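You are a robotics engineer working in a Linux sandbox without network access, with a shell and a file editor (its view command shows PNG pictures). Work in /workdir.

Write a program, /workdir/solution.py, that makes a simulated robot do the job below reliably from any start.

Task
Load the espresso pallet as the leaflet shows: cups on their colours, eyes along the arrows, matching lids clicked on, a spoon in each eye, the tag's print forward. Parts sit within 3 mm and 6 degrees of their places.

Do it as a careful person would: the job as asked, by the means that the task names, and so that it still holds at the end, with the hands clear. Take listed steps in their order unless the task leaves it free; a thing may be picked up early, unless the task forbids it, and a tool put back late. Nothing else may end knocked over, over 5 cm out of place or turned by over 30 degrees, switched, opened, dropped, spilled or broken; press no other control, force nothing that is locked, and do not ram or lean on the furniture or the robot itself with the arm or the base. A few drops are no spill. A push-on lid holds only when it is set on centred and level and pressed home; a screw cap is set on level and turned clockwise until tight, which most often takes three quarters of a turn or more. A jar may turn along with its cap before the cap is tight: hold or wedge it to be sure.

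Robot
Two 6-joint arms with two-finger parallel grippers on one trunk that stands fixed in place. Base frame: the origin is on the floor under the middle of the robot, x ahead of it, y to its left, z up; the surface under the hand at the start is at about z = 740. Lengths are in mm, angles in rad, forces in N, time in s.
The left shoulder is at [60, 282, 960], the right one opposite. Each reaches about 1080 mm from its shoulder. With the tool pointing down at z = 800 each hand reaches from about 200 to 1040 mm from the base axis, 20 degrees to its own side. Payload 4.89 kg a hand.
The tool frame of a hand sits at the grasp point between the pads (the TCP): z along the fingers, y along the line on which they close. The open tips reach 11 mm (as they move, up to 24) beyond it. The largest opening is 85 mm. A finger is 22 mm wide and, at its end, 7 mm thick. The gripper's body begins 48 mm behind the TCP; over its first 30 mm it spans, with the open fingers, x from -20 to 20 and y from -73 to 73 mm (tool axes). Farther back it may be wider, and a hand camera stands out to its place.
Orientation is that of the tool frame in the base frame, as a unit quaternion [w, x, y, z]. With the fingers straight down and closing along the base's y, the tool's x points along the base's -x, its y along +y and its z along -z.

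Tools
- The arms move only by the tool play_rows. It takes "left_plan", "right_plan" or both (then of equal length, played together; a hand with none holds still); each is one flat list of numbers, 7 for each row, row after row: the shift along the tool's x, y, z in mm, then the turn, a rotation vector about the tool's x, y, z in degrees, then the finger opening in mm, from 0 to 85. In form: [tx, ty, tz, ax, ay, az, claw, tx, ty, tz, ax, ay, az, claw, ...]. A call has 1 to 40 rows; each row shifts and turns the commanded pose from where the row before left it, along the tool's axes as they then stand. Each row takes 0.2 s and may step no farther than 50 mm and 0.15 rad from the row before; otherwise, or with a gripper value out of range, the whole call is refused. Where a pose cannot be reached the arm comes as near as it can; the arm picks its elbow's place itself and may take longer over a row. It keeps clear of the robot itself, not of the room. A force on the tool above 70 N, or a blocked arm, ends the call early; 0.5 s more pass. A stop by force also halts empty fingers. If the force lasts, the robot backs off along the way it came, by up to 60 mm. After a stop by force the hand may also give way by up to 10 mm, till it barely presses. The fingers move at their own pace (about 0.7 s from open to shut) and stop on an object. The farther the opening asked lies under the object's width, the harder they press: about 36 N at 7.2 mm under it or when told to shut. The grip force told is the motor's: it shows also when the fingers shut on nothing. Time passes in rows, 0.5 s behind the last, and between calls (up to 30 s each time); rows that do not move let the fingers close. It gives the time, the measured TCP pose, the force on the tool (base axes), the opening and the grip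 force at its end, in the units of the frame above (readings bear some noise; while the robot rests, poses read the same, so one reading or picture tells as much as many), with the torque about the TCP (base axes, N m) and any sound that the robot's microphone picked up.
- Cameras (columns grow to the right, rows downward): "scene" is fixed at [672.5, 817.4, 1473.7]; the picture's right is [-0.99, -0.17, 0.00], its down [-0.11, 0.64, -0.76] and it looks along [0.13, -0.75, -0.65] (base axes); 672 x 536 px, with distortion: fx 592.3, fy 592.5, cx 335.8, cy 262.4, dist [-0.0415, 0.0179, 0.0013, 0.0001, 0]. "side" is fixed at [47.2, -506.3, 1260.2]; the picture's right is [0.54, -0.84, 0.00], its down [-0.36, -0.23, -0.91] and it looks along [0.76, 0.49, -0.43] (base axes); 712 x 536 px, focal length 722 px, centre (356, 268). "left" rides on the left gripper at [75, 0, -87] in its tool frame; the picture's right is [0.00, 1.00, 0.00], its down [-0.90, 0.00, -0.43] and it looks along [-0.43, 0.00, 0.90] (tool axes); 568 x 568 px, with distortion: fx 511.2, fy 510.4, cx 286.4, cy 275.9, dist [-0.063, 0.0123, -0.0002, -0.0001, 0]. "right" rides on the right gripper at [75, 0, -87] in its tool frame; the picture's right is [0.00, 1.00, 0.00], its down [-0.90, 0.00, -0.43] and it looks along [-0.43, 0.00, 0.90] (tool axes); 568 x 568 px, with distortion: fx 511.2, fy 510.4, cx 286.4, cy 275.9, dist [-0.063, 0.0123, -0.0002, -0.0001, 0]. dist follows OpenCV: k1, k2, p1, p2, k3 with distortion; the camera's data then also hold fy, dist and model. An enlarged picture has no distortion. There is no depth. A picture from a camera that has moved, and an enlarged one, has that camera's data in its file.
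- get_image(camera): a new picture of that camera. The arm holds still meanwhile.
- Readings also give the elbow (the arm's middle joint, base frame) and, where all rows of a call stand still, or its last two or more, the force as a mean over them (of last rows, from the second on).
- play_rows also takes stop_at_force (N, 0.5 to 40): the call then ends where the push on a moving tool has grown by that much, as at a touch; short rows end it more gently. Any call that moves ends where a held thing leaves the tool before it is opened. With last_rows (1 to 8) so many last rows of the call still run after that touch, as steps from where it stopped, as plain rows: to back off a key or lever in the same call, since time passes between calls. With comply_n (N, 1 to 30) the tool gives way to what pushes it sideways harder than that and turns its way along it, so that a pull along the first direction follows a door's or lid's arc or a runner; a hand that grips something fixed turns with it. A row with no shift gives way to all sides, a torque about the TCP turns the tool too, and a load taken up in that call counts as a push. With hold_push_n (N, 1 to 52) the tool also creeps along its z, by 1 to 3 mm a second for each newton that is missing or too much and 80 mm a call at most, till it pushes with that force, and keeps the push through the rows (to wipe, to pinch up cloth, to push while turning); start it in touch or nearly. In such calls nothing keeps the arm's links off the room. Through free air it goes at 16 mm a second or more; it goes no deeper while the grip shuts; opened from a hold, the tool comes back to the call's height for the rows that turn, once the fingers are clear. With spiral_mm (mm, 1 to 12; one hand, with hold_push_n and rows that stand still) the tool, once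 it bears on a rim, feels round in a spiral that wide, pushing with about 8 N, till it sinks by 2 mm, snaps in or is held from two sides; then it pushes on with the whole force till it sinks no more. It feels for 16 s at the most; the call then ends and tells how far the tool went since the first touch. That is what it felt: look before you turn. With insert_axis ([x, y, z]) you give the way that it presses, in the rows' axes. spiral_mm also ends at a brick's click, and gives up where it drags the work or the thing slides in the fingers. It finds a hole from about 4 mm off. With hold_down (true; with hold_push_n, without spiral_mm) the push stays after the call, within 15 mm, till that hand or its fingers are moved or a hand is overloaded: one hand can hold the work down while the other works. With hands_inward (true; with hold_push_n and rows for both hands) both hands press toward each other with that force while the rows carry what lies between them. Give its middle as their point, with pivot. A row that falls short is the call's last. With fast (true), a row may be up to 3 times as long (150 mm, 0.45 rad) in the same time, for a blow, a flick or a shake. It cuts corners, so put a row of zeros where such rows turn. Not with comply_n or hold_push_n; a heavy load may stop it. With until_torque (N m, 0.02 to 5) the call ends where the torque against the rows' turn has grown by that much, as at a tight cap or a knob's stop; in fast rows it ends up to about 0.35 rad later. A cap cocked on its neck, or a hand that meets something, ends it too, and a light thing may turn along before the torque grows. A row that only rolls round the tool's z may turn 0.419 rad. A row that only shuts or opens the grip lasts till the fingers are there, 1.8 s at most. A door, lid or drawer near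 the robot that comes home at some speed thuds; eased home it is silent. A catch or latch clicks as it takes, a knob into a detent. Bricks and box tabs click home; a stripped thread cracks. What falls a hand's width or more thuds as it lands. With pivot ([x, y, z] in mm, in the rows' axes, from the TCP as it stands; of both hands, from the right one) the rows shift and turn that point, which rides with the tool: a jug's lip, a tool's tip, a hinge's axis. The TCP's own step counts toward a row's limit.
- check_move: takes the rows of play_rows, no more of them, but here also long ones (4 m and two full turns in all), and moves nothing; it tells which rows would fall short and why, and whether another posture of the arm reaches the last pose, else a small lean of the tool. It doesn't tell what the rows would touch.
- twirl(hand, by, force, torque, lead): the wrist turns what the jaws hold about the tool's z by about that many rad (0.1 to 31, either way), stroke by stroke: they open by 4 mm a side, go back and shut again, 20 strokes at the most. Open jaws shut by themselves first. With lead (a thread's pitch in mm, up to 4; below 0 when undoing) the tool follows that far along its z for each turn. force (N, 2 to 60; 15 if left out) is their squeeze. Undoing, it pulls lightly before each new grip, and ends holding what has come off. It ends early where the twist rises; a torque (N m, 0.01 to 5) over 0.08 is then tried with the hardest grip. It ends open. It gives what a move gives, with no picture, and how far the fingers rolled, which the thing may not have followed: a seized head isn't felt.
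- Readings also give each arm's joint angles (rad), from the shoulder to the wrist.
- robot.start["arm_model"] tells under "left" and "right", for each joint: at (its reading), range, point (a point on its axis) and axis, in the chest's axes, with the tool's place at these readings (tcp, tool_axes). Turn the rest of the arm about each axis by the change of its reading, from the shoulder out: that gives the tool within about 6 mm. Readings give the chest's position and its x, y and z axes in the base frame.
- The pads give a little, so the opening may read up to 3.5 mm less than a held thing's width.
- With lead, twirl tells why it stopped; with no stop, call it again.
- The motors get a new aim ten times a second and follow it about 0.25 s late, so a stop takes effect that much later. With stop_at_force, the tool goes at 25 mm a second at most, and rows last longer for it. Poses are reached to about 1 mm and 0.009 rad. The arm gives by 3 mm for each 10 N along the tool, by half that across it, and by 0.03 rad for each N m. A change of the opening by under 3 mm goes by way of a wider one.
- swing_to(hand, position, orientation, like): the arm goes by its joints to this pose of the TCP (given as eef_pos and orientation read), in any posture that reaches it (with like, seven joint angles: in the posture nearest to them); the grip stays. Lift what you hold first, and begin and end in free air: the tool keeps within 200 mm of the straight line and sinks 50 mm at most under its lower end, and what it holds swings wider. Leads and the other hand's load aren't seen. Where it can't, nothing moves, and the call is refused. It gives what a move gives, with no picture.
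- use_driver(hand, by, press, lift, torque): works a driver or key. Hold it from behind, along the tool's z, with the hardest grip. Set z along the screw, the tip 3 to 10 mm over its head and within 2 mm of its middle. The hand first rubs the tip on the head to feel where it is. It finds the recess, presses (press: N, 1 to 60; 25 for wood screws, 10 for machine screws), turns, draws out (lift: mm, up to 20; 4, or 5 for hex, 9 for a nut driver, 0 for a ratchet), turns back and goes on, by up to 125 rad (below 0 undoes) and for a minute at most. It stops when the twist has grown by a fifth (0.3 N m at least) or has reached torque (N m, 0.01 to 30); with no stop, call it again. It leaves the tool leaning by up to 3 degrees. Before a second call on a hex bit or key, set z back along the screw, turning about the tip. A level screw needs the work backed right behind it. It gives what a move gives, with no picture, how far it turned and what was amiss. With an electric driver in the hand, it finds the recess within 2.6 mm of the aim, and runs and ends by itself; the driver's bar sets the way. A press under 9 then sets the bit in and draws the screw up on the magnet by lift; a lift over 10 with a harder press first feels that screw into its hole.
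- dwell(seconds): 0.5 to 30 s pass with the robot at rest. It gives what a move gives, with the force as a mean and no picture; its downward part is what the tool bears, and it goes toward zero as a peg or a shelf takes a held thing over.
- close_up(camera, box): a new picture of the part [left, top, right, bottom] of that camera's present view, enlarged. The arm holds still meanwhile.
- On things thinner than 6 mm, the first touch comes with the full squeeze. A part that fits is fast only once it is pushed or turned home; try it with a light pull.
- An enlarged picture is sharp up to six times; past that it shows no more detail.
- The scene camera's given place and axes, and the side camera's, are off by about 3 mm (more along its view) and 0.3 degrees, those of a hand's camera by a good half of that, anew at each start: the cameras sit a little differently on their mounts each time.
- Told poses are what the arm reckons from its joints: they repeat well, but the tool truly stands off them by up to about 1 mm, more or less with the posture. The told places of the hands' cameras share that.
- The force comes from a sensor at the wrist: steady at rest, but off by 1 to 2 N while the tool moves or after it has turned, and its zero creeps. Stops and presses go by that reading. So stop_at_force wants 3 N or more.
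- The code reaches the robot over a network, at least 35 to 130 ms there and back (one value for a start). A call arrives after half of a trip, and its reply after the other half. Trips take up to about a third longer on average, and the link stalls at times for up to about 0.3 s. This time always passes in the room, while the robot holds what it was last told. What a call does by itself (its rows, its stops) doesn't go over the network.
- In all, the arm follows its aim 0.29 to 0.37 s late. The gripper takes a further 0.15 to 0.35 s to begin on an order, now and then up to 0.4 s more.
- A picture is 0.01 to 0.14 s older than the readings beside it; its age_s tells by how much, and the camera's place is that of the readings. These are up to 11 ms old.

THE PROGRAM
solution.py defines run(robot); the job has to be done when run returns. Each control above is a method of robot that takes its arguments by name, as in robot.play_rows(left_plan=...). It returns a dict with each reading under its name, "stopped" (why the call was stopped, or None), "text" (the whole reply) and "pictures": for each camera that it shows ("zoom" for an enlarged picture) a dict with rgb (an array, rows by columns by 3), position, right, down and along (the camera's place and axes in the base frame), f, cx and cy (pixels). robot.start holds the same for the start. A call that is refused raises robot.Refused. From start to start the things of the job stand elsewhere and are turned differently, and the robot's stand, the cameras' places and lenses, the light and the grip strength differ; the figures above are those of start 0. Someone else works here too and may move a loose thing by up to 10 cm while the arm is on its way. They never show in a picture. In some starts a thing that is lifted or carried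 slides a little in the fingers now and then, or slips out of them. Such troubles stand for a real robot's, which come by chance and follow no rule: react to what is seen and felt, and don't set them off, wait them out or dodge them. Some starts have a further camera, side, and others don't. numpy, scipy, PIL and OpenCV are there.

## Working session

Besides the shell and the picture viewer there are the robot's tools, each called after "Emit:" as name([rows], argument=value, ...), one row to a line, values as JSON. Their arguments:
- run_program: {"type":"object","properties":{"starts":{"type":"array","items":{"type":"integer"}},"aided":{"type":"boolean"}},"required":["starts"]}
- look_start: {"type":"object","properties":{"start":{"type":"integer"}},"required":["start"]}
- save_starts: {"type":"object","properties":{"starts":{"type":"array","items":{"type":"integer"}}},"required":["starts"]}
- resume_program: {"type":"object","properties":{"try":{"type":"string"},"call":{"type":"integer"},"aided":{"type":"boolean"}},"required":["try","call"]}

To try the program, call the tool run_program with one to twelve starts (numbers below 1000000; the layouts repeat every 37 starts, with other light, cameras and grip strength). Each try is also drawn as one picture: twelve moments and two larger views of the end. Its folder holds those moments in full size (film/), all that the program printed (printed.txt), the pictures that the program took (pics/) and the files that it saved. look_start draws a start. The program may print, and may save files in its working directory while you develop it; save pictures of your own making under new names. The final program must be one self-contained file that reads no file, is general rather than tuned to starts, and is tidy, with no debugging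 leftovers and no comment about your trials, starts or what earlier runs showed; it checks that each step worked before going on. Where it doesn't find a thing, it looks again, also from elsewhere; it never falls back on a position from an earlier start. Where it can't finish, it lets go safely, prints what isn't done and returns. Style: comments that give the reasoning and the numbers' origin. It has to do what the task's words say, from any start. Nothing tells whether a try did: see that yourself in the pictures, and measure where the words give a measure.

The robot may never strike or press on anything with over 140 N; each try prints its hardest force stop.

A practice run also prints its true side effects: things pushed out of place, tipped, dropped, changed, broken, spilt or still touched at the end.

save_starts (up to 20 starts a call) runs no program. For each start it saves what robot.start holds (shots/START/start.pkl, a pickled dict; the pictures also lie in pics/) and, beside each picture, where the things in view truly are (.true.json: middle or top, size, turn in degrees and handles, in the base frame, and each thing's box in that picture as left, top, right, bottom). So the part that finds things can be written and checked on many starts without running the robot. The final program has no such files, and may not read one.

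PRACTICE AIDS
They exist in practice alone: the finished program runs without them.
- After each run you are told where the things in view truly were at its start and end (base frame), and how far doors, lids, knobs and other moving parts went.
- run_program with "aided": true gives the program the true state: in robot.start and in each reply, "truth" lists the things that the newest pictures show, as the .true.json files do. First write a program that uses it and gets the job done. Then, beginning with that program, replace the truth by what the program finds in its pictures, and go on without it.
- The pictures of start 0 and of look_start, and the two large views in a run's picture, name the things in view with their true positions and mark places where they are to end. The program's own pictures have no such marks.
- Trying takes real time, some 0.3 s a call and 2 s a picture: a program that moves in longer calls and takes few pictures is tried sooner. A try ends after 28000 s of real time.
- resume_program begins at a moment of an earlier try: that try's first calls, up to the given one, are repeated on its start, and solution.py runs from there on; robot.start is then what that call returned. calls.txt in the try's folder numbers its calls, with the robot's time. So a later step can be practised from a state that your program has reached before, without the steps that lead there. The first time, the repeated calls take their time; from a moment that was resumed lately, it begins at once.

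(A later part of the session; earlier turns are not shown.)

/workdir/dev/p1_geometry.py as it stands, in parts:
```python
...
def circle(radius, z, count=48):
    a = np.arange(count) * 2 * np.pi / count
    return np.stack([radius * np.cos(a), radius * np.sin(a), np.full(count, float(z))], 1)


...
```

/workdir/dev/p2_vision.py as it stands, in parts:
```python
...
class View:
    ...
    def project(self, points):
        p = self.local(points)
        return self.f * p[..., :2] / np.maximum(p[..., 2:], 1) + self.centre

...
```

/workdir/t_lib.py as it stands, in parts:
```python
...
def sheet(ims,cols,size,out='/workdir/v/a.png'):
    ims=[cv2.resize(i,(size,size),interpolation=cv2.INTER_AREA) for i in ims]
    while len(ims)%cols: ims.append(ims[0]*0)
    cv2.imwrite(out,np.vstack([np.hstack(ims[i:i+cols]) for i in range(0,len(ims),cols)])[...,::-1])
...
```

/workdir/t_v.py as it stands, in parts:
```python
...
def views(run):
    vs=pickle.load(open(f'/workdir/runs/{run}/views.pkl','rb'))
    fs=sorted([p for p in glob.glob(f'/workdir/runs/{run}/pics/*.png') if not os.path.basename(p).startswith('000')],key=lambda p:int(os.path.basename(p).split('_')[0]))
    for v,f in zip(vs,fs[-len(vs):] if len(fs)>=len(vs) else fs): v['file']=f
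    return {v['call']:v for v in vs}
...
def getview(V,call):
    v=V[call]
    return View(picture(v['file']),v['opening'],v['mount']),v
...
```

```bash
cd /workdir && cat dev/p5_planning.py
```

```text
# ---------------------------------------------------------------- the arms

SIDES = {"left": 1, "right": -1}
SHOULDER = np.array([60.0, 420.0, 960.0])
UPPER_ARM, FOREARM, WRIST_OFFSET, WRIST_LINK, TOOL_LENGTH = 425.0, 392.0, 134.0, 100.0, 242.0


def arm_axes(side, azimuth, pitch):
    """The arm plane's outward direction, its inward normal, and the wrist link's direction."""
    c, s = np.cos(azimuth)[..., None], np.sin(azimuth)[..., None]
    out = c * X + s * Y
    pitch = np.asarray(pitch)[..., None]
    return out, side * (s * X - c * Y), np.cos(pitch) * out - np.sin(pitch) * Z


def posture(side, tools):
    """Azimuth, shoulder, elbow, wrist pitch, swing and roll for tool poses, with the elbow up."""
    x, z = tools[..., :3, 0], tools[..., :3, 2]
    wrist = tools[..., :3, 3] - TOOL_LENGTH * z - SHOULDER * (1, side, 1)
    span = np.maximum(length(wrist[..., :2]), WRIST_OFFSET)
    azimuth = np.arctan2(wrist[..., 1], wrist[..., 0]) + side * np.arcsin(WRIST_OFFSET / span)
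    out, inward, _ = arm_axes(side, azimuth, 0)
    pitch = np.arctan2(-(z * out).sum(-1), -z[..., 2])
    link = arm_axes(side, azimuth, pitch)[2]
    joint = wrist - WRIST_LINK * link
    far, high = (joint * out).sum(-1), joint[..., 2]
    bend = (far ** 2 + high ** 2 - UPPER_ARM ** 2 - FOREARM ** 2) / (2 * UPPER_ARM * FOREARM)
    elbow = np.arccos(np.clip(bend, -1, 1))
    shoulder = np.arctan2(far, high) - np.arctan2(FOREARM * np.sin(elbow),
                                                  UPPER_ARM + FOREARM * np.cos(elbow))
    swing = np.arccos(np.clip((z * inward).sum(-1), -1, 1))
    roll = np.arctan2((np.cross(x, link) * z).sum(-1), -(link * x).sum(-1))
    return np.stack([azimuth, shoulder, elbow, pitch, swing, roll], -1)


def skeleton(side, joints):
    """The tool pose of one posture, and balls (x, y, z, radius) over forearm and wrist."""
    azimuth, shoulder, elbow, pitch, swing, roll = joints
    out, inward, link = arm_axes(side, azimuth, pitch)
    bend = SHOULDER * (1, side, 1) + UPPER_ARM * (np.sin(shoulder) * out + np.cos(shoulder) * Z)
    end = bend + FOREARM * (np.sin(shoulder + elbow) * out + np.cos(shoulder + elbow) * Z)
    joint = end + WRIST_OFFSET * inward
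    wrist = joint + WRIST_LINK * link
    z = np.cos(swing) * inward - np.sin(swing) * (np.sin(pitch) * out + np.cos(pitch) * Z)
    x = -np.cos(roll) * link - np.sin(roll) * np.cross(z, link)
    centres = [bend, (bend + 3 * end) / 4, end, (end + joint) / 2, joint, joint - 30 * link, wrist]
    return (pose(wrist + TOOL_LENGTH * z, np.column_stack([x, np.cross(z, x), z])),
            np.column_stack([centres, np.full(len(centres), 62.0)]))


def strain(side, tools):
    """How awkward tool poses are for an arm; infinite near a joint's end or a singular pose."""
    azimuth, _, elbow, _, swing, roll = np.moveaxis(posture(side, tools), -1, 0)
    lean = np.degrees(np.arccos(np.clip(-tools[..., 2, 2], -1, 1)))
    # The roll ends at 3.05 rad, and with the elbow at 0.3 rad only 9 mm of reach are left.
    fine = ((elbow > 0.3) & (elbow < 2.6) & (np.abs(swing - np.pi / 2) < 1.1)
            & (np.abs(roll) < 2.95) & (np.abs(azimuth) < 1.3) & (lean < 56))
    cost = ((lean / 35) ** 2 + (np.maximum(0.65 - elbow, 0) / 0.3) ** 2 + 0.03 * roll ** 2
            + 0.3 * azimuth ** 2)
    return np.where(fine, cost, np.inf)


def raised(tool, height):
    return shift(0, 0, height) @ tool


def within_reach(side, tool):
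    """The pose, drawn toward the shoulder as far as it takes to leave the elbow bent."""
    while (joints := posture(side, tool))[2] < 0.3:
        tool = pose(-3 * arm_axes(side, joints[0], 0)[0] - 0.5 * Z) @ tool
    return tool


# ---------------------------------------------------------------- room to move

def surface_points(solid, spacing=7.0):
    if solid.radii:
        heights = np.linspace(solid.low[2], solid.high[2], 5)
        points = np.vstack([circle(solid.radius(z), z, 20) for z in heights])
    else:
        points = grid(*(np.linspace(a, b, int(np.ceil((b - a) / spacing)) + 1)
                        for a, b in zip(solid.low, solid.high)))
    return apply(solid.frame, points)


def as_balls(points, radius=0.0):
    return np.column_stack([points, np.full(len(points), radius)])


@functools.lru_cache(None)
def hand_balls(opening):
    """The hand as balls in the tool frame: fingers, links, palm, body, cable box and camera."""
    fingers = [surface_points(solid, spacing)
               for solid, spacing in zip(finger_solids(opening), (8, 10, 17) * 2)]
    return np.vstack([as_balls(np.vstack(fingers)),
                      as_balls(grid([0], np.linspace(-52, 52, 7), [-68, -88]), 22),
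                      as_balls(grid([0], [0], [-110, -140, -170, -200]), 44),
                      [(-36, 0, -101, 28), (52, 0, -108, 20), (80, 0, -99, 28)]])


def arm_balls(side, tool, opening, load=None):
    """The whole arm's balls in the base frame; load holds more of them in the tool frame."""
    balls = hand_balls(round(opening))
    balls = balls if load is None else np.vstack([balls, load])
    return np.vstack([np.column_stack([apply(tool, balls[:, :3]), balls[:, 3]]),
                      skeleton(side, posture(side, tool))[1]])


def clearance(balls, solids, enough=25.0):
    """The least gap between balls and solids, up to enough."""
    least = enough
    for solid in solids:
        near = balls[length(balls[:, :3] - solid.centre) - balls[:, 3] < solid.reach + least]
        if len(near):
            least = min(least, (solid.distance(near[:, :3]) - near[:, 3]).min())
    return least


def route(side, start, end, opening, load, solids, floor, via=()):
    """Tool poses from start to end: straight up, across by the joints, straight down.

    The way across is the lowest that clears the solids and keeps everything above floor. Points
    in via bend it sideways.
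    """
    near = length((end - start)[:2, 3]) < 25 and length(rotation_vector(inv(start) @ end)) < 0.3
    corners = np.array([start[:3, 3], *via, end[:3, 3]])[:, :2]
    run = np.concatenate([[0], np.cumsum(length(np.diff(corners, axis=0)))])
    best = 3, None
    for level in min(start[2, 3], end[2, 3]) + np.arange(0, 330, 15):
        a, b = (posture(side, within_reach(side, raised(tool, max(level - tool[2, 3], 0))))
                for tool in (start, end))
        # Every other pose becomes a row, which may be 50 mm and 0.15 rad long.
        rows = int(max(np.hypot(run[-1], (end - start)[2, 3]) / 40, np.abs(b - a).max() / 0.12)) + 1
        shares = np.linspace(0, 1, 2 * rows + 1)
        way = np.array([skeleton(side, a + share * (b - a))[0] for share in shares])
        if len(via):
            way[1:-1, :2, 3] = np.transpose([np.interp(shares[1:-1] * run[-1], run, values)
                                             for values in corners.T])
        way = [within_reach(side, tool) for tool in way]
        balls = np.vstack([arm_balls(side, tool, opening, load) for tool in way])
        gap = clearance(balls, solids)
        if near and gap > 2:
            return [end, end]
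        gap = min(gap, (balls[:, 2] - balls[:, 3]).min() - floor)
        if gap > best[0]:
            # The arm lags and would cut the corners, so it waits a row at each.
            best = gap, way[:1] + way[::2] + way[-1:] + [end]
        if gap >= 14:
            break
    return best[1]


def viewpoints(side, target, distance, pitch, aside=0):
    """Tool poses that look at a point, the best first; aside walks round it, in degrees."""
    way = target - SHOULDER * (1, side, 1)
    azimuth = np.degrees(np.arctan2(way[1], way[0]))
    # The fingers fill the picture's lower corners, so the target goes 4 degrees above its middle.
    sight = inv(CAMERA @ turn(X, 4) @ shift(0, 0, distance))
    options = [(more + abs(round_) / 2, turn(Z, azimuth + aside + round_) @ turn(Y, -pitch - more))
               for more in range(0, 50, 5) for round_ in (0, -20, 20, -40, 40)]
    tools = [pose(target) @ rotation @ DOWN @ pose(rotation=CAMERA[:3, :3])
             @ turn(X, 4) @ sight for _, rotation in sorted(options, key=lambda pair: pair[0])]
    return [tool for tool in tools if strain(side, tool) < 4]


# ---------------------------------------------------------------- grips

# Grips are approached from this far above, which also draws a spoon out of its 44 mm holder.
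HOVER = 54.0
# The lid leaves the fingers no room to take a spoon all the way: it slides the last bit alone.
DROP = {"spoon": 17.0}
Grip = collections.namedtuple("Grip", "tool width opening cost")
Move = collections.namedtuple("Move", "hand grip end final")


def pinch(azimuth, pitch, top, depth, width, opening, cost=0.0):
    """A grip across a part's axis at height top, whose pads reach at most depth below that.

    The hand is pitched about the line on which it closes. The contact then moves toward the
    pad's lower corner, so as to stay 7 mm or more inside both of the edges that meet there.
    """
    c, s = np.cos(np.radians(pitch)), abs(np.sin(np.radians(pitch)))
    if abs(pitch) <= 60:
        from_side = min(11, max(11 - 4 * abs(pitch) / 45, depth / (c + s)))
        from_tip = (depth - from_side * s) / c
    else:
        from_side, from_tip = min(depth, 11), 11
    contact = shift(np.sign(pitch) * (11 - from_side), 0, tip_depth(width) - from_tip)
    tool = turn(Z, azimuth) @ shift(0, 0, top) @ turn(Y, -pitch) @ DOWN @ inv(contact)
    return Grip(tool, width, opening, cost)


def both_ways(*pitches):
    return (0,) + pitches + tuple(-pitch for pitch in pitches)


GRIPS = {
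    # By the rim: 9 mm deep passes over the eye, 16 mm deep leaves more room for error. The steep
    # pitches are for a cup that lies on its side.
    "cup": [pinch(azimuth, pitch, CUP_HEIGHT, depth, 2 * CUP_RIM, 72, cost)
            for azimuth in ALL_ROUND for depth, cost in ((16, 0), (9.2, 0.6))
            for pitch in both_ways(10, 20, 30, 38, 45, 68, 83, 98, 113)],
    # By the skirt, with the pads 1.5 mm over the lid's lower edge, or more where it leans.
    "lid": [pinch(azimuth, pitch, LID_SKIRT, depth, 2 * LID_RADIUS, 76, cost)
            for azimuth in ALL_ROUND for depth, cost in ((9, 0), (7, 0.8))
            for pitch in both_ways(8, 16, 24, 32, 40)],
    "spoon": [pinch(azimuth, pitch, 70, 21.5, 4.8, 20)
              for azimuth in (0, 180) for pitch in both_ways(5, 10, 15, 20, 25, 30, 35, 40)],
    "tag": [pinch(azimuth, pitch, 36, 20, 50, 66)
            for azimuth in (0, 180) for pitch in both_ways(10, 20, 30, 40)]}


def crowding(bench, part, frame, hand, grip, obstacles, least=2.4):
    """The cost of how near a grip and its approach come to things; infinite if they may touch."""
    shut, opened = (arm_balls(SIDES[hand], frame @ grip.tool, opening)
                    for opening in (grip.width, grip.opening))
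    if clearance(np.vstack([shut, opened]), bench.floors, 1) < least / 3:
        return np.inf
    balls = np.vstack([shut] + [opened + (0, 0, height, 0) for height in (0, 10, 22, 36, HOVER)])
    if part.kind == "cup":
        # An eye that hasn't been seen may be anywhere round the band.
        eye = [EYE, EYE_NECK] if part.eye_seen else [cone((42, EYE_TOP), (45, 45))]
        obstacles = obstacles + [solid.at(frame) for solid in eye]
    gap = clearance(balls, obstacles, 9)
    return np.inf if gap < least else ((9 - gap) / 5) ** 2


def cheapest_way(costs, goal_count):
    """The (place, choice) pairs of the cheapest way from place 0 to a goal, in up to four moves.

    costs holds what each choice of hand and grip costs at each place: start, goals, stops.
    """
    places = np.arange(len(costs))
    to_go = np.where((places > 0) & (places <= goal_count), 0, np.inf)
    stages, best, least = [], None, np.inf
    # One more move counts as much as two rather awkward grips.
    while len(stages) < 4 and least > 4 * (len(stages) + 1):
        ends = costs + to_go[:, None]
        totals = costs + ends.min(0) + 4
        stages.append((totals.argmin(1), ends.argmin(0)))
        if totals[0].min() < least:
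            best, least = list(stages), totals[0].min()
        to_go = np.where(places > goal_count, totals.min(1), np.inf)
    way, place = [], 0
    for choice_at, end_of in reversed(best or []):
        choice = choice_at[place]
        way += [(place, choice), (end_of[choice], choice)]
        place = end_of[choice]
    return way


def plan_move(bench, part, start, choices, held=False):
    """The first move on a part's way from start to its place, or None if there is no way.

    choices lists hands with grips; a part that is held keeps the first of them for this move.
    Reach is worked out for every choice at once. Room is slow to work out, so that is done only
    for the way that leads so far, and what is untested counts for more as the search goes on.
    """
    goals, stops = bench.goals(part), bench.stops(part, start)
    frames = np.array([start] + [raised(goal, DROP.get(part.kind, 0)) for goal in goals] + stops)
    tools = frames[:, None] @ np.array([grip.tool for _, grip in choices])
    sides = np.array([SIDES[hand] for hand, _ in choices])
    costs = np.tile([float(grip.cost) for _, grip in choices], (len(frames), 1))
    for side in SIDES.values():
        some = tools[:, sides == side]
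        costs[:, sides == side] += np.maximum(strain(side, some), strain(side, raised(some, HOVER)))
    untested, surcharge, obstacles = np.isfinite(costs), 0.0, bench.obstacles(part)
    if held:
        costs[0], costs[0, 0], untested[0] = np.inf, 0, False
    while way := cheapest_way(costs + surcharge * untested, len(goals)):
        if not any(untested[pair] for pair in way):
            place, choice = way[1]
            return Move(*choices[choice], frames[place], len(way) == 2)
        for place, choice in (pair for pair in way if untested[pair]):
            costs[place, choice] += crowding(bench, part, frames[place], *choices[choice], obstacles)
            untested[place, choice] = False
            if np.isinf(costs[place, choice]):
                break
        else:
            surcharge += 0.03
    return None
```

```bash
cd /workdir && cat dev/p6_acting.py
```

```text
# ---------------------------------------------------------------- moving an arm

class Setback(Exception):
    """A step didn't work; the part is looked at again and the step is repeated."""


class Arm:
    """One arm with its camera. aim is the commanded pose, from which all rows are counted."""

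    def __init__(self, robot, hand):
        self.robot, self.hand, self.side = robot, hand, SIDES[hand]
        self.reading, self.claw = robot.start, 85.0
        self.aim = self.measured()
        self.mount = camera_mount(robot.start["pictures"][hand])
        self.rest = shift(350, 290 * self.side, 1040) @ DOWN
        self.part = self.grip = None
        self.snapped = False

    def measured(self):
        w, x, y, z = self.reading[self.hand + "_orientation"]
        return pose(self.reading[self.hand + "_eef_pos"],
                    Rotation.from_quat([x, y, z, w]).as_matrix())

    def width(self):
        return self.reading[self.hand + "_width"]

    def holds(self):
        """Whether the part is between the fingers; the pads may give by 3.5 mm."""
        return self.part is not None and -3.6 < self.width() - self.grip.width < 2.5

    def play(self, tools, claw=None, step=46.0, **options):
        """Go through these poses in rows of at most step mm. Tells whether a touch ended it."""
        self.claw = self.claw if claw is None else claw
        poses = [self.aim]
        for tool in tools:
            last, change = poses[-1], inv(poses[-1]) @ tool
            count = int(max(length(change[:3, 3]) / step, length(rotation_vector(change)) / 0.145))
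            poses += [blend(last, tool, (k + 1) / (count + 1)) for k in range(count + 1)]
        for first in range(0, len(poses) - 1, 40):
            batch = poses[first:first + 41]
            changes = [inv(a) @ b for a, b in zip(batch, batch[1:])]
            rows = [float(value) for change in changes for value in (
                *change[:3, 3], *np.degrees(rotation_vector(change)), self.claw)]
            self.reading = self.robot.play_rows(**{self.hand + "_plan": rows}, **options)
            self.aim = batch[-1]
            self.snapped |= "snap" in self.reading.get("heard", "")
            if why := self.reading["stopped"]:
                self.aim = self.measured()
                if "as much as was asked" not in why:
                    raise Setback(why)
                # After a touch the aim lies on the row's line, as far along as the tool got.
                way = unit(batch[-1][:3, 3] - batch[0][:3, 3])
                self.aim = pose(way * (way @ (self.aim - batch[0])[:3, 3])) @ batch[0]
                return True
        return False

    def lag(self):
        """What to add to an aim: friction keeps the joints up to 3 mm behind, alike nearby."""
        return self.aim @ inv(self.measured())

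    def reach(self, tool):
        """Go to a pose nearby, in free air, to within 0.3 mm."""
        for _ in range(3):
            self.play([self.lag() @ tool], step=15)
            if length(apply(inv(tool) @ self.measured(), 50 * Z) - 50 * Z) < 0.3:
                break

    def lower(self, tool, force, slowly=5.0):
        """Go on down to a pose, the last mm slowly, till a touch. Gives the height that is left."""
        above = self.measured()[2, 3] - tool[2, 3]
        heights = np.concatenate([np.arange(above - 4.5, slowly, -4.5), np.arange(slowly, -0.1, -1)])
        self.play([self.lag() @ raised(tool, height) for height in heights[heights < max(above, 0.5)]],
                  stop_at_force=force)
        return self.measured()[2, 3] - tool[2, 3]

    def wrench(self):
        return np.array([self.reading[self.hand + name]
                         for name in ("_wrist_force", "_wrist_torque")], float)

    def set_claw(self, claw):
        self.play([self.aim], claw)

    def look(self, point=None, size=None):
        """A new picture; with a point, an enlarged one of size mm round it."""
        if point is None:
            picture = self.robot.get_image(camera=self.hand)["pictures"][self.hand]
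        else:
            lens = self.robot.start["pictures"][self.hand]
            p = apply(inv(self.aim @ CAMERA), point)
            half, side = lens["f"] * size / 2 / p[2], len(lens["rgb"])
            centre = np.clip(lens["f"] * p[:2] / p[2] + (lens["cx"], lens["cy"]), half, side - half)
            box = [int(value) for value in np.clip([*(centre - half), *(centre + half)], 0, side)]
            picture = self.robot.close_up(camera=self.hand, box=box)["pictures"]["zoom"]
        return View(picture, min(self.width(), 85), self.mount)


# ---------------------------------------------------------------- the job

# Where to look for cups and lids, in the pallet's frame: the usual places first.
SURVEY = [(-105, 240), (95, 310), (-105, -240), (95, -310), (-130, 0), (-80, 430), (-80, -430),
          (220, 400), (220, -400), (110, 90), (110, -90)]


class Job:
    def __init__(self, robot):
        self.arms = {hand: Arm(robot, hand) for hand in SIDES}
        self.bench = None

    # ---- getting about

    def travel(self, arm, tool, claw=None):
        """Take a hand to a pose by a free way, after the other has gone to its rest."""
        other = self.arms["right" if arm.hand == "left" else "left"]
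        if tool is not arm.rest and length((other.aim - other.rest)[:3, 3]) > 30:
            self.travel(other, other.rest)
        # A cup on the board is 70 mm tall. Staying above that also clears one that has been moved.
        solids, floor = [], PLATE_HEIGHT + TABLE_TOP + 70
        if self.bench:
            solids = self.bench.obstacles(arm.part) + self.bench.floors
        load = arm.part and as_balls(apply(inv(arm.grip.tool), skin(arm.part.kind)))
        opening = arm.grip.width if arm.part else max(arm.width(), claw or 0)
        # Spoons aren't carried over the loaded cups, since no hand fits down between those.
        spoon = arm.part and arm.part.kind == "spoon"
        via = self.bench.way_round(arm.aim[:3, 3], tool[:3, 3]) if spoon else ()
        way = route(arm.side, arm.aim, tool, min(opening, 85), load, solids, floor, via)
        if way is None:
            raise Setback("there is no free way for the hand")
        arm.play(way, claw)
        if length((arm.measured() - tool)[:3, 3]) > 4:
            arm.aim = arm.measured()
            raise Setback("the hand fell short of its pose")

    def view_of(self, point, distance, pitch, aside=0):
        """Look at a point with the arm that is better placed for it."""
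        solids = self.bench.obstacles() + self.bench.floors if self.bench else []
        # An arm that is out already keeps the work up to 60 mm across the middle.
        arms = sorted(self.arms.values(), key=lambda arm: -arm.side * point[1] - 120 * (
            length((arm.aim - arm.rest)[:3, 3]) > 30))
        for arm in arms:
            for tool in viewpoints(arm.side, point, distance, pitch, aside):
                if clearance(arm_balls(arm.side, tool, 85), solids) > 20:
                    self.travel(arm, tool, 85)
                    return arm.look()
        raise Setback("the place can't be looked at")

    # ---- finding

    def find_bench(self):
        for x, y in ((850, 0), (750, 250), (750, -250), (1000, 200), (1000, -200), (650, 0)):
            pallet = find_pallet(self.view_of(np.array([x, y, PLATE_HEIGHT]), 620, 12))
            if pallet is not None:
                break
        else:
            raise Setback("the pallet isn't to be seen")
        bench = Bench(pallet)
        for aside in (0, 15, -15):
            view = self.view_of(apply(pallet, (250, 0, 70)), 700, 32, aside)
            bench.leaflet = find_leaflet(view, bench)
            if bench.leaflet is not None:
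                break
        else:
            raise Setback("the leaflet's stand isn't to be seen")
        self.bench = bench
        closer = find_pallet(self.view_of(apply(pallet, (-15, 0, 0)), 330, 0))
        self.bench = Bench(pallet if closer is None else closer)
        self.bench.leaflet = bench.leaflet

    def search(self, first=()):
        """Look for all cups and lids whose places are unknown: at the first places, then all over."""
        bench = self.bench
        best = {part: 0.33 for part in bench.parts if part.kind in ATTITUDES and part.frame is None}
        places = [*first, *(apply(bench.pallet, (x, y, 0)) for x, y in SURVEY)]
        for aside in (0, 35, -35):
            for place in places:
                # True finds score 0.4 to 0.95, the cloths and half-hidden parts less than 0.5.
                if all(sure > (0.52 if aside == 0 else 0.33) for sure in best.values()):
                    return
                view = self.view_of(place, 480, 18, aside)
                for colour in {part.colour for part in best}:
                    for sure, part, frame in spot(view, bench, colour):
                        if sure > best.get(part, 1):
                            best[part], part.frame, part.eye_seen = sure, frame, False

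    def track(self, view, part):
        """Bring a part's pose up to date from a near picture. Tells whether it is still there."""
        bench, others = self.bench, self.bench.obstacles(part)
        if part.kind in ("spoon", "tag"):
            frame, share = refit(view, part, part.frame, [1.5, 1.5, 0.5, 1, 1, 2], 3, others)
        elif bench.gap_below(part.kind, part.frame) > 5:
            frame, share = refit(view, part, part.frame, [2, 2, 1.5, 3, 3, 3], 4, others)
        else:
            frame, share = settle(view, bench, part, part.frame, others)
        if share < 0.42 and part.kind in ATTITUDES:
            finds = [find for find in spot(view, bench, part.colour) if find[1] is part]
            share, _, frame = max(finds, key=lambda find: find[0], default=(0, None, None))
            part.eye_seen = False
        if share < 0.35:
            part.last, part.frame = part.middle(), None
            return False
        if part.kind == "cup":
            turned, seen = turn_to_eye(view, frame, others)
            if seen or not part.eye_seen:
                frame, part.eye_seen = turned, seen
        part.frame = frame
        return True

    def inspect(self, view, part):
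        """Look at a part that was just put down, and measure it against what it sits in."""
        bench = self.bench
        if not self.track(view, part):
            raise Setback("it isn't where it was put")
        if part.kind in ("cup", "tag"):
            seat, seen = bench.pallet, fit_pallet(view, bench, bench.loose_solids())
        else:
            cup, lid = bench.cups[part.colour], bench.lids[part.colour]
            seat = cup.frame
            seen, _ = fit_lidded(view, cup, lid, bench.obstacles(cup, lid))
        part.frame = seat @ inv(seen) @ part.frame

    def locate(self, part):
        """Make sure that a part's pose is known, and for a cup try to see its eye."""
        if part.frame is None:
            self.search([] if part.last is None else [part.last])
        for aside in (0, 60):
            if part.frame is not None and part.kind == "cup" and not part.eye_seen:
                self.track(self.view_of(part.middle(), 230, 0, aside), part)
        if part.frame is None:
            raise Setback("it isn't to be seen")

    # ---- picking and placing

    def plan(self, part):
        choices = [(hand, grip) for hand in SIDES for grip in GRIPS[part.kind]]
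        # A spoon has 17 degrees of play in its holder, so the fingers may twist it a little.
        for twist in (0, 11, -11) if part.kind == "spoon" else (0,):
            start = part.frame @ turn(Z, twist)
            if move := plan_move(self.bench, part, start, choices):
                return move, turn(Z, twist)
        raise Setback("no grip leads to its place")

    def pick(self, part):
        """Take a part, after a last look from right above it. Gives the planned move."""
        move, twist = self.plan(part)
        arm, grip, planned = self.arms[move.hand], move.grip, part.frame
        self.travel(arm, raised(planned @ twist @ grip.tool, HOVER), grip.opening)
        if not self.track(arm.look(), part):
            raise Setback("it is no longer where it was")
        frame = part.frame @ twist
        tool, change = frame @ grip.tool, inv(planned) @ part.frame
        if (length(change[:3, 3]) > 12 or length(rotation_vector(change)) > 0.2
                or posture(arm.side, tool)[2] < 0.2 or np.isinf(crowding(
                    self.bench, part, frame, arm.hand, grip, self.bench.obstacles(part), 1))):
            raise Setback("it lies otherwise than it seemed")
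        arm.play([arm.lag() @ raised(tool, HOVER - 14)])
        if arm.lower(tool, 6, slowly=2) > 2.5:
            raise Setback("the fingers met something")
        arm.set_claw(0)
        arm.part, arm.grip = part, grip
        part.last, part.frame = part.middle(), None
        if not arm.holds():
            raise Setback("the fingers missed it")
        arm.play([raised(arm.aim, HOVER)], step=20)
        if not arm.holds():
            part.frame = frame
            raise Setback("it slipped out as it was lifted")
        return move

    def measure_hold(self, view, arm):
        """See how the part really sits between the fingers. The pads centre it across them."""
        part, held = arm.part, view.tool @ inv(arm.grip.tool)
        doubt = {"cup": [3, 0.6, 2, 2, 5, 2], "lid": [3, 0.4, 2, 1, 4, 1],
                 "spoon": [0.6, 0.3, 0.3, 0.7, 0.7, 0], "tag": [1.5, 0.3, 1.5, 0.7, 3, 2]}[part.kind]
        frame, share = refit(view, part, held, doubt, 3.5, axes=view.tool)
        if share < 0.6:
            # It may have slid: search farther.
            slid = refit(view, part, held, np.multiply(doubt, [3, 1, 4, 1, 3, 1]), 10, axes=view.tool)
            frame, share = slid if slid[1] > share + 0.08 else (frame, share)
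        if part.kind == "cup":
            turned, seen = turn_to_eye(view, frame, ())
            if seen or not part.eye_seen:
                frame, part.eye_seen = turned, seen
        arm.grip = arm.grip._replace(tool=inv(frame) @ view.tool)
        return part.solids(frame)

    def aim_at_goal(self, view, part, held):
        """The shift that takes a part's place to where this view, which shows the part, has it."""
        bench = self.bench
        if part.kind in ("cup", "tag"):
            return fit_pallet(view, bench, bench.loose_solids() + held) @ inv(bench.pallet)
        cup, lid = bench.cups[part.colour], bench.lids[part.colour]
        others = bench.obstacles(cup, lid) + held
        if part.kind == "spoon":
            frame, seen = fit_lidded(view, cup, lid, others)
            found, share, _ = fit(view, eye_outline, frame, [0.4, 0.4, 0, 0, 0, 1], 0.8,
                                  own=SHAPES["cup"], others=others + lid.solids())
            return (found if seen else frame) @ inv(cup.frame)
        frame, share = refit(view, cup, cup.frame, [1.5, 1.5, 0, 0, 0, 0], 3, others)
        return frame @ inv(cup.frame) if share > 0.4 else np.eye(4)

    def aim_at(self, view, part, move, held):
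        if move.final:
            return self.aim_at_goal(view, part, held) @ move.end
        if part.kind != "spoon":
            return move.end
        found, share, _ = fit(view, holder_outline, move.end, [1.5, 1.5, 0.5, 0, 0, 0.3], 2,
                              others=held + self.bench.loose_solids())
        return found if share > 0.5 else move.end

    def carry(self, arm, move):
        """Bring the held part over the end of its move. Gives the move, and its end as seen."""
        part = arm.part
        for _ in range(4):
            if move is None:
                choices = [(arm.hand, arm.grip)] + [
                    (hand, grip) for hand in SIDES for grip in GRIPS[part.kind]]
                move = plan_move(self.bench, part, arm.aim @ inv(arm.grip.tool), choices, True)
                if move is None:
                    break
            self.travel(arm, raised(move.end @ arm.grip.tool, HOVER - 10))
            view = arm.look()
            held = self.measure_hold(view, arm)
            end = self.aim_at(view, part, move, held)
            tool = end @ arm.grip.tool
            change = inv(raised(arm.aim, 10 - HOVER)) @ tool
            if (length(rotation_vector(change)) < 0.2 and posture(arm.side, tool)[2] > 0.2
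                    and abs(posture(arm.side, tool)[5]) < 3.03 and np.isfinite(crowding(
                        self.bench, part, end, arm.hand, arm.grip, self.bench.obstacles(part), 0))):
                return move, end
            move = None
        raise Setback("it can't be set down as it is held")

    def put_down(self, arm, end):
        """Lower a cup or lid till it all but stands; pressed down, it would twist as it is let go."""
        tool = raised(end @ arm.grip.tool, 0.5)
        arm.play([arm.lag() @ raised(tool, 24)])
        left = arm.lower(tool, 4, slowly=4)
        if left > 5:
            arm.play([raised(tool, HOVER - 10)])
            raise Setback("it met something on its way down")
        if arm.reading["stopped"]:
            arm.play([raised(arm.aim, 1.2)])

    def press_lid(self, arm, end):
        """Set the lid on its cup and press till it clicks.

        It rests 2 mm above its seat and clicks at about 11 N; from 25 N on it would slide in the
        fingers. If it is 1 mm or more off the middle, its skirt lands on the rim, 8 mm up.
        """
        tool = end @ arm.grip.tool
        arm.play([arm.lag() @ raised(tool, 18)])
        arm.snapped = False
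        arm.lower(raised(tool, 2), 3, slowly=8)
        zero = arm.wrench()
        for _ in range(16):
            arm.play([raised(arm.aim, -3.5)], step=1.8)
            force, torque = arm.wrench() - zero
            above = arm.measured()[2, 3] - tool[2, 3]
            if arm.snapped:
                arm.part.clicked = True
                arm.play([raised(arm.aim, arm.measured()[2, 3] - arm.aim[2, 3])])
                return
            if force[2] > 21 or above < -5:
                break
            if force[2] > 3 and above > 5:
                # The torque tells on which side it has landed; that is the way to the middle.
                contact = arm.measured()[:3, 3] + 1000 * np.cross(force, torque) / (force @ force)
                way = unit((contact - end[:3, 3])[:2])
                lifted = raised(arm.aim, above + 3 + tool[2, 3] - arm.aim[2, 3])
                arm.play([lifted, shift(*way, 0) @ lifted])
        arm.play([raised(tool, HOVER - 10)], step=10)
        raise Setback("it didn't click")

    def insert(self, arm, move, end):
        """Thread a spoon or the tag into its slot, aiming anew from just above the mouth."""
        part = arm.part
        depth = SLOT.high[2] if part.kind == "tag" else SPOON_HANG - move.final * DROP["spoon"]
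        # A cup would tip under a push on its eye; the other slots are firm and may rub a little.
        force = 3 if part.kind == "spoon" and move.final else 7
        for _ in range(4):
            arm.play([arm.lag() @ raised(end @ arm.grip.tool, depth + rise) for rise in (12, 6)], step=15)
            view = arm.look(end[:3, 3] + (depth + 12) * Z, 100)
            held = self.measure_hold(view, arm)
            end = self.aim_at(view, part, move, held)
            tool = end @ arm.grip.tool
            arm.reach(raised(tool, depth + 3))
            if arm.lower(raised(tool, depth - 5), force, slowly=9) < 1.5:
                if arm.lower(tool, force + 4, slowly=1) < depth / 3:
                    return end
        raise Setback("it doesn't go into its slot")

    def release(self, arm, end):
        part, opening = arm.part, arm.grip.opening
        arm.part = None
        part.frame = end
        arm.set_claw(opening if part.kind != "spoon" else 12)
        arm.play([raised(arm.aim, HOVER)], step=15)

    def advance(self, part):
        """Make one move with a part, to its place or to a stop on the way, and look at it."""
        arm = next((arm for arm in self.arms.values() if arm.part is part), None)
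        move = None
        if arm is None:
            self.locate(part)
            if self.in_place(part):
                return
            move = self.pick(part)
            arm = self.arms[move.hand]
        move, end = self.carry(arm, move)
        if part.kind in ("spoon", "tag"):
            end = raised(self.insert(arm, move, end), -move.final * DROP.get(part.kind, 0))
        elif part.kind == "lid" and move.final:
            self.press_lid(arm, end)
        else:
            self.put_down(arm, end)
        self.release(arm, end)
        arm.set_claw(70)
        self.inspect(arm.look(), part)

    def in_place(self, part):
        """Whether it was last seen in its place, with a margin on the task's 3 mm and 6 degrees."""
        far, turned = self.bench.misfit(part)
        if part.kind == "cup":
            return far < 2.2 and turned < 3 and part.eye_seen
        return far < 3 and turned < 6 and (part.clicked or part.kind != "lid")

    def recover(self):
        """After a setback: let go of nothing, and lift the hands clear of the work."""
        for arm in self.arms.values():
            if arm.part and not arm.holds():
                part, arm.part = arm.part, None
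                part.last, part.eye_seen = apply(arm.aim, (0, 0, 0)) * (1, 1, 0) + PLATE_HEIGHT * Z, False
                arm.set_claw(arm.grip.opening)
            if arm.aim[2, 3] < PLATE_HEIGHT + 110:
                arm.play([within_reach(arm.side, raised(arm.aim, 40))], step=15)

    def load(self, part):
        for _ in range(7):
            if self.in_place(part):
                return
            try:
                self.advance(part)
            except Setback as why:
                print(f"{part}: {why}")
                self.recover()
        raise Setback(f"the {part} isn't in its place")

    def steps(self):
        cups, lids = self.bench.cups, self.bench.lids
        return [parts[colour] for row in (("blue", "orange"), ("red", "yellow"))
                for parts in (cups, lids) for colour in row] + self.bench.spoons + [self.bench.tag]

    def do(self):
        self.find_bench()
        self.search()
        for part in self.steps():
            self.load(part)


def run(robot):
    job = Job(robot)
    try:
        job.do()
    except Setback as why:
        print(f"Not done: {why}")
    for arm in job.arms.values():
        job.travel(arm, arm.rest)
```

```bash
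cd /workdir && cat dev/debug.py mk.py lg.sh t_lib.py t_v.py t_sub.py t_p.py
```

```text
# ================================================================ DEBUG (development only)
import pickle, time, traceback
np.set_printoptions(precision=1, suppress=True, linewidth=200)
LOG = open("log.txt", "w")
STATE = {"call": 0, "t": 0.0, "truth": [], "ctx": [], "views": []}
def note(*a):
    LOG.write(f"[{STATE['call']:3d} {STATE['t']:5.1f}] " + " ".join(str(x) for x in a) + "\n"); LOG.flush()
def brief(f):
    return "None" if f is None else f"{f[:3, 3]} h{heading(f):.1f} T{tilt(f):.1f}"
class Spy:
    def __init__(self, robot):
        self._r, self.start, self.Refused = robot, robot.start, robot.Refused
    def __getattr__(self, name):
        def call(**k):
            rep = getattr(self._r, name)(**k)
            STATE["call"] += 1; STATE["t"] = rep.get("t", STATE["t"])
            if "truth" in rep and rep.get("pictures"): STATE["truth"] = rep["truth"]
            if name == "play_rows":
                h = "left" if "left_plan" in k else "right"
                rows = np.array(k[h + "_plan"]).reshape(-1, 7)
                opts = {a: b for a, b in k.items() if not a.endswith("_plan")}
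                note("   play", h[0], len(rows), "claw", rows[-1, 6], opts or "", "->", np.array(rep[h + "_eef_pos"]), "Tq", np.array(rep[h + "_wrist_torque"]) * 100, "w", rep[h + "_width"], "F", np.array(rep[h + "_wrist_force"]), (rep["stopped"] or "")[:110], ("HEARD " + rep["heard"]) if "heard" in rep else "")
            return rep
        return call
TN = {"cup": "espresso cup", "lid": "espresso lid", "spoon": "tasting spoon", "tag": "batch tag"}
def versus(kind, f):
    if f is None: return ""
    c = apply(f, (9, 0, 31) if kind == "cup" else MIDDLES[kind])
    ts = [t for t in STATE["truth"] if t["name"] == TN[kind]]
    if not ts: return ""
    t = min(ts, key=lambda t: length(np.array(t["centre"]) - c))
    off = {"cup": 0, "lid": 0, "spoon": 90, "tag": 90}[kind]
    return f"| err {c - t['centre']} yaw {(heading(f) - t['yaw'] - off + 180) % 360 - 180:.1f} trueT {t['tilt']}"
def wrap(cls, name, after=None, before=None):
    old = getattr(cls, name)
    def new(self, *a, **k):
        if before: before(self, *a, **k)
        r = old(self, *a, **k)
        if after: after(self, r, *a, **k)
        return r
    setattr(cls, name, new)
def looked(self, view, *a, **k):
    view.call = STATE["call"]
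    b = STATE["job"].bench
    STATE["views"].append(dict(call=STATE["call"], hand=self.hand, opening=min(self.width(), 85), mount=self.mount, zoom=bool(a), truth=STATE["truth"], held=self.part and (str(self.part), self.grip),
        bench=b and dict(pallet=b.pallet, leaflet=b.leaflet, parts={str(p): dict(vars(p)) for p in b.parts})))
    if self.part: STATE["views"][-1]["held"] = (str(self.part), tuple(self.grip))
    pickle.dump(STATE["views"], open("views.pkl", "wb"))
wrap(Arm, "look", looked)
wrap(Job, "__init__", lambda s, r, *a: (STATE.update(job=s), note("mounts", [x.mount[:3, 3] for x in s.arms.values()])))
wrap(Job, "find_bench", lambda s, r: note("pallet", brief(s.bench.pallet), "leaflet", brief(s.bench.leaflet)))
wrap(Job, "search", lambda s, r, *a: note("searched; missing", [str(p) for p in s.bench.parts if p.frame is None]))
wrap(Job, "track", lambda s, r, v, p: note("track", p, r, brief(p.frame), "eye" if p.eye_seen else "", "share %.2f" % STATE.get("share", 0), versus(p.kind, p.frame), "misfit", np.array(s.bench.misfit(p)) if s.bench.misfit(p)[0] < 20 else ""))
wrap(Job, "plan", lambda s, r, p: note("PLAN", p, r[0].hand, "final" if r[0].final else "stop", brief(r[0].end), "lean %.0f/%.0f" % (180 - tilt(p.frame @ r[0].grip.tool), 180 - tilt(r[0].end @ r[0].grip.tool)), "cost", r[0].grip.cost))
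def held_after(s, r, v, arm):
    f = v.tool @ inv(arm.grip.tool); d = inv(v.tool) @ f @ STATE["grip0"]
    m = np.array(MIDDLES[arm.part.kind]); mv = apply(inv(arm.grip.tool), m) - apply(inv(STATE["grip0"]), m)
    note("hold", arm.part, "moved", mv, np.degrees(rotation_vector(d)), "share %.2f" % STATE.get("share", 0), versus(arm.part.kind, f))
wrap(Job, "measure_hold", held_after, lambda s, v, arm: STATE.update(grip0=arm.grip.tool))
wrap(Job, "aim_at_goal", lambda s, r, v, p, h: note("goal", p, "shift", apply(r, s.bench.goals(p)[0][:3, 3]) - s.bench.goals(p)[0][:3, 3], "turn %.1f" % heading(r), versus("cup", r @ s.bench.cups[p.colour].frame) if p.kind in ("lid", "spoon") else ""))
wrap(Job, "inspect", lambda s, r, v, p: note("INSPECT", p, np.array(s.bench.misfit(p)), "ok" if s.in_place(p) else "NOT OK"))
wrap(Arm, "lower", lambda s, r, t, *a, **k: note("   lowered: off", (s.measured() - t)[:3, 3], "lag before", STATE["lag"]), lambda s, *a, **k: STATE.update(lag=(s.measured() - s.aim)[:3, 3]))
_refit = refit
def refit(*a, **k):
    r = _refit(*a, **k); STATE["share"] = r[1]; return r
_print = print
def print(*a):
    note("PRINT", *a); _print(f"[{STATE['call']}]", *[str(x)[:90] for x in a])
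_load = Job.load
STATES = []
def snapshot(job):
    b = job.bench
    STATES.append(dict(call=STATE["call"], mounts={h: a.mount for h, a in job.arms.items()}, pallet=b.pallet, leaflet=b.leaflet, parts={str(p): dict(vars(p)) for p in b.parts}))
    pickle.dump(STATES, open("states.pkl", "wb"))
wrap(Job, "recover", lambda s, r, *a: snapshot(s))
def load(self, part):
    snapshot(self); note("LOAD", part)
    try:
        if part.kind in ("lid", "spoon") and not self.in_place(self.bench.cups[part.colour]): return
        _load(self, part)
    except Setback as why:
        print("FAILED", why)
        for arm in self.arms.values():
            if arm.part:
                arm.part = None; arm.set_claw(85)
Job.load = load
_run = run
def run(robot):
    try:
        _run(Spy(robot))
    except Exception:
        note(traceback.format_exc()); raise
    finally:
        _print("calls", STATE["call"], "t", STATE["t"], "cpu", round(time.process_time()))
# mk.py RUN CALL script : solution.py that resumes with the state of RUN at CALL and runs test(job)
import sys,pickle,glob,base64,json,os,subprocess
run,call,script=sys.argv[1],int(sys.argv[2]),sys.argv[3]
subprocess.run(['./build.sh'])
vs=pickle.load(open(f'runs/{run}/views.pkl','rb'))
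mounts={v['hand']:v['mount'] for v in vs}
if os.path.exists(f'runs/{run}/states.pkl'):
    b=[s for s in pickle.load(open(f'runs/{run}/states.pkl','rb')) if s['call']<=call][-1]
    mounts=b['mounts']
else: b=[v for v in vs if v['call']>=call and v['bench']][0]['bench']
lens={h:json.load(open(f'runs/{run}/pics/000_{h}.json')) for h in ('left','right')}
def plain(o):
    import numpy as np
    if isinstance(o,np.ndarray): return {'__a':o.tolist()}
    if isinstance(o,np.generic): return o.item()
    if isinstance(o,dict): return {k:plain(v) for k,v in o.items()}
    return o
blob=json.dumps(plain(dict(mounts=mounts,bench=b,lens=lens)))
open('solution.py','a').write(f'''
import json
SAVED = json.loads({blob!r}, object_hook=lambda d: np.array(d["__a"]) if "__a" in d else d)
def resumed(robot):
    robot.start = dict(robot.start, pictures={{h: dict(l, rgb=np.zeros((568, 568, 3), np.uint8)) for h, l in SAVED["lens"].items()}})
    job = Job(robot)
    for h, arm in job.arms.items():
        arm.mount = SAVED["mounts"][h]; arm.claw = min(arm.width(), 85)
    job.bench = b = Bench(SAVED["bench"]["pallet"]); b.leaflet = SAVED["bench"]["leaflet"]
    for p in b.parts: vars(p).update(SAVED["bench"]["parts"][str(p)])
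    test(job)
_run = resumed
'''+open(script).read())
#!/bin/bash
# lg.sh run from to
awk -F'[][ ]+' -v a=$2 -v b=$3 '$2>=a && $2<=b' runs/$1/log.txt | sed -E 's/stopped in row ([0-9]+) \([a-z]+ hand\): /STOP\1 /; s/the force on the tool changed.*/touch/; s/\{.stop_at_force.: ([0-9.]+)\}/f\1/; s/ +/ /g; s/\[ /[/g; s/claw /c/; s/ play//' | cut -c1-150
import glob,pickle,json,os,sys
src=''.join(open(f).read() for f in sorted(glob.glob('/workdir/dev/p[0-9]_*.py')))
open('/workdir/built.py','w').write(src)
from built import *
np.set_printoptions(precision=1,suppress=True,linewidth=160)
def loadd(run,name,mount=None):
    d=pickle.load(open(f'/workdir/runs/{run}/{name}.pkl','rb')); return View(list(d['pictures'].values())[0],d.get('w',85),mount),d
def draw(view,outline,frame,own=(),others=(),im=None,z=1):
    if im is None: im=cv2.resize((view.image**.8*255).astype(np.uint8),None,fx=z,fy=z,interpolation=cv2.INTER_CUBIC)
    e=visible_edges(view,outline,frame,own,others)
    if len(e[0]):
        n,o,s=match_edges(view,frame,e,2.5)
        for p,oo,ss in zip(view.project(apply(frame,e[0])),o,s):
            cv2.circle(im,tuple(((p+.5)*z*16-8).astype(int)),int(16*1.3),(0,255,0) if ss>.5 and abs(oo)<1.8 else (255,0,255),-1,cv2.LINE_AA,4)
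    return im
def sheet(ims,cols,size,out='/workdir/v/a.png'):
    ims=[cv2.resize(i,(size,size),interpolation=cv2.INTER_AREA) for i in ims]
    while len(ims)%cols: ims.append(ims[0]*0)
    cv2.imwrite(out,np.vstack([np.hstack(ims[i:i+cols]) for i in range(0,len(ims),cols)])[...,::-1])
RUNS=[os.path.basename(r) for r in sorted(glob.glob('/workdir/runs/007_*'))]
from t_lib import *
from PIL import Image
def views(run):
    vs=pickle.load(open(f'/workdir/runs/{run}/views.pkl','rb'))
    fs=sorted([p for p in glob.glob(f'/workdir/runs/{run}/pics/*.png') if not os.path.basename(p).startswith('000')],key=lambda p:int(os.path.basename(p).split('_')[0]))
    for v,f in zip(vs,fs[-len(vs):] if len(fs)>=len(vs) else fs): v['file']=f
    return {v['call']:v for v in vs}
def picture(f):
    j=json.load(open(f[:-4]+'.json'))
    j['rgb']=np.array(Image.open(f).convert('RGB'))
    return j
def getview(V,call):
    v=V[call]
    return View(picture(v['file']),v['opening'],v['mount']),v
def benchof(v):
    b=Bench(v['bench']['pallet']); b.leaflet=v['bench']['leaflet']
    for p in b.parts: vars(p).update(v['bench']['parts'][str(p)])
    return b
def crop(view,im,p,r,z):
    c=view.project(p)*z; h=int(r*view.scale(p)*z)
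    M=np.float32([[1,0,h-c[0]],[0,1,h-c[1]]]); return cv2.warpAffine(im,M,(2*h,2*h))
def hiders(view,v,*without):
    if not v['bench']: return []
    b=benchof(v); others=[s for p in b.parts if str(p) not in without for s in p.solids()]
    if v['held']:
        k=v['held'][0].split()[-1]; others+=[s.at(view.tool@inv(v['held'][1][0])) for s in SHAPES[k]]
    return others
def sub(path, pairs):
    s=open(path).read()
    for a,b in pairs:
        if isinstance(a,tuple):
            i=s.index(a[0]); j=s.index(a[1],i) if a[1] else len(s); s=s[:i]+b+s[j:]
        else:
            assert a in s,a; s=s.replace(a,b)
    open(path,'w').write(s)
from t_lib import *
import time
def truth(s):
    th={}
    for c in ['scene','right','left','side']:
        try: j=json.load(open(f'shots/{s}/pics/000_{c}.true.json'))
        except: continue
        for t in j['things']: th[(t['name'],tuple(t['centre']))]=t
    return list(th.values())
def bench_of(s,rng):
    th=truth(s); tag=[t for t in th if t['name']=='batch tag'][0]
    b=Bench(shift(tag['centre'][0]+115,tag['centre'][1]-220,768))
    b.leaflet=b.pallet@shift(205,0,-28)
    cs=list(RINGS); rng.shuffle(cs)
    for c,t in zip(cs,[t for t in th if t['name']=='espresso cup']):
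        if t['tilt']<20: f=pose(t['centre'])@turn(Z,t['yaw'])@shift(-9,0,-31)
        elif t['tilt']<70: f=pose(t['centre'])@turn(Z,t['yaw'])@turn(Y,57)@shift(-9,0,-31)
        else: f=pose(t['centre'])@turn(Z,rng.uniform(0,360))@turn(Y,83)@turn(Z,rng.choice([-68,68]))@shift(-9,0,-31)
        b.cups[c].frame=b.set_down('cup',f)
    rng.shuffle(cs)
    for c,t in zip(cs,[t for t in th if t['name']=='espresso lid']):
        f=pose(t['centre']); r=np.array(t['centre'])-b.pallet[:3,3]
        if t['tilt']:
            o=np.array([np.sign(r[0]+15)*(abs(r[0]+15)>140),np.sign(r[1])*(abs(r[1])>335),0.])
            if not o.any(): o=np.array([np.sign(r[0]),0,0.])
            f=f@turn(np.cross(Z,o),t['tilt'])
        b.lids[c].frame=b.set_down('lid',f@shift(0,0,-7))
    return b
if __name__=='__main__':
  rng=np.random.default_rng(int(sys.argv[1]))
  for s in range(37):
    b=bench_of(s,rng); t0=time.time(); out=[]
    order=[b.cups['blue'],b.cups['orange'],b.lids['blue'],b.lids['orange'],b.cups['red'],b.cups['yellow'],b.lids['red'],b.lids['yellow']]+b.spoons+[b.tag]
    for p in order:
        p.eye_seen=True; goals=b.goals(p); o=''
        rel=[raised(g,17) for g in goals] if p.kind=='spoon' else goals
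        for k in range(5):
            m=plan_move(b,p,p.frame,[(h,g) for h in SIDES for g in GRIPS[p.kind]])
            if m is None: o+='FAIL'; break
            hand,grip,end,final=m
            o+=f"{hand[0]}{int(round(180-tilt(end@grip.tool)))}"
            load=as_balls(apply(inv(grip.tool),skin(p.kind)))
            w=route(SIDES[hand],raised(p.frame@grip.tool,HOVER),raised(end@grip.tool,HOVER),grip.width,load,b.obstacles(p)+b.floors,812)
            if w is None: o+='NOROUTE'
            p.frame=end
            if final: break
        p.frame=goals[0]; out.append(o)
    print(s,b.pallet[:2,3],' '.join(out),round(time.time()-t0,1))
```

Emit:
resume_program(try="010_start48", call=170, aided=true)

```text
start 48: the program ran to its end; ended at 468 s after 59 calls; force stops 0; side effects: none; picture: runs/012_start48/film.png
truly, at the start (base frame, mm): espresso cup middle [825.0, 171.0, 779.0], turned -8.0 degrees; tasting spoon middle [715.0, -115.0, 787.0], turned -90.0 degrees; espresso cup middle [892.0, 406.0, 759.0], turned 163.0 degrees; tasting spoon middle [715.0, -165.0, 787.0], turned -90.0 degrees; espresso cup middle [675.0, 379.0, 771.0], turned 55.0 degrees; tasting spoon middle [715.0, -215.0, 787.0], turned -90.0 degrees; espresso cup middle [996.0, 308.0, 771.0], turned -114.0 degrees; tasting spoon middle [715.0, -265.0, 787.0], turned -90.0 degrees; batch tag middle [700.0, 235.0, 766.0], turned -90.0 degrees; espresso lid middle [604.0, -175.0, 747.0], turned 151.0 degrees; espresso lid middle [784.0, -394.0, 747.0], turned -15.0 degrees; espresso lid middle [929.0, -143.0, 755.0], turned -7.0 degrees; espresso lid middle [887.0, -303.0, 755.0], turned 93.0 degrees; espresso pallet middle [815.0, 15.0, 765.0], turned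 -90.0 degrees; cup set board middle [800.0, 15.0, 768.0], turned -90.0 degrees
truly, at the end (base frame, mm): espresso cup middle [871.0, 69.0, 799.0], turned 90.0 degrees; tasting spoon middle [624.0, 99.0, 742.0], turned -52.0 degrees; espresso cup middle [871.0, -39.0, 799.0], turned -90.0 degrees; tasting spoon middle [618.0, -74.0, 747.0], turned 150.0 degrees; espresso cup middle [781.0, 68.0, 799.0], turned 89.0 degrees; tasting spoon middle [814.0, -122.0, 750.0], turned -124.0 degrees; espresso cup middle [781.0, -40.0, 799.0], turned -90.0 degrees; tasting spoon middle [776.0, -118.0, 750.0], turned -95.0 degrees; batch tag middle [728.0, 215.0, 749.0], turned -89.0 degrees; espresso lid middle [871.0, 61.0, 829.0], turned -164.0 degrees; espresso lid middle [871.0, -30.0, 829.0], turned 30.0 degrees; espresso lid middle [781.0, 60.0, 829.0], turned 7.0 degrees; espresso lid middle [781.0, -31.0, 829.0], turned 108.0 degrees; espresso pallet middle [815.0, 15.0, 765.0], turned -90.0 degrees; cup set board middle [800.0, 15.0, 768.0], turned -90.0 degrees
calls 59 t 467.9 cpu 3
```

```bash
cd /workdir && grep -E "DROP|PRINT" runs/012_start48/log.txt; cat > t_drop.py <<'E'
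from t_v import *
run=sys.argv[1]
V=views(run); ims=[]
for c,v in V.items():
    view,_=getview(V,c)
    if v['held'] is None and view.eye[2]>1000:
        im=(view.image**.8*255).astype(np.uint8).copy()
        for t in v['truth']:
            if t['name'] in('tasting spoon','batch tag') and t['tilt']>20:
                cv2.circle(im,tuple(view.project(t['centre']).astype(int)),60,(255,0,255),1)
        cv2.putText(im,str(c),(5,25),0,.8,(255,255,0),2)
        ims.append(im)
sheet(ims[::2],3,500)
E
python t_drop.py 012_start48
```

```text
[  9 361.6] DROP blue spoon [-149.9  105.9  -18. ]
[ 20 389.9] DROP red spoon [-150.1 -136.9  -18. ]
[ 32 416.1] DROP orange spoon [  -1.5 -161.5  -18. ]
[ 43 436.9] DROP yellow spoon [ -45.5 -153.   -18. ]
[ 55 461.7] DROP tag [-96.3 151.2 -18. ]
```

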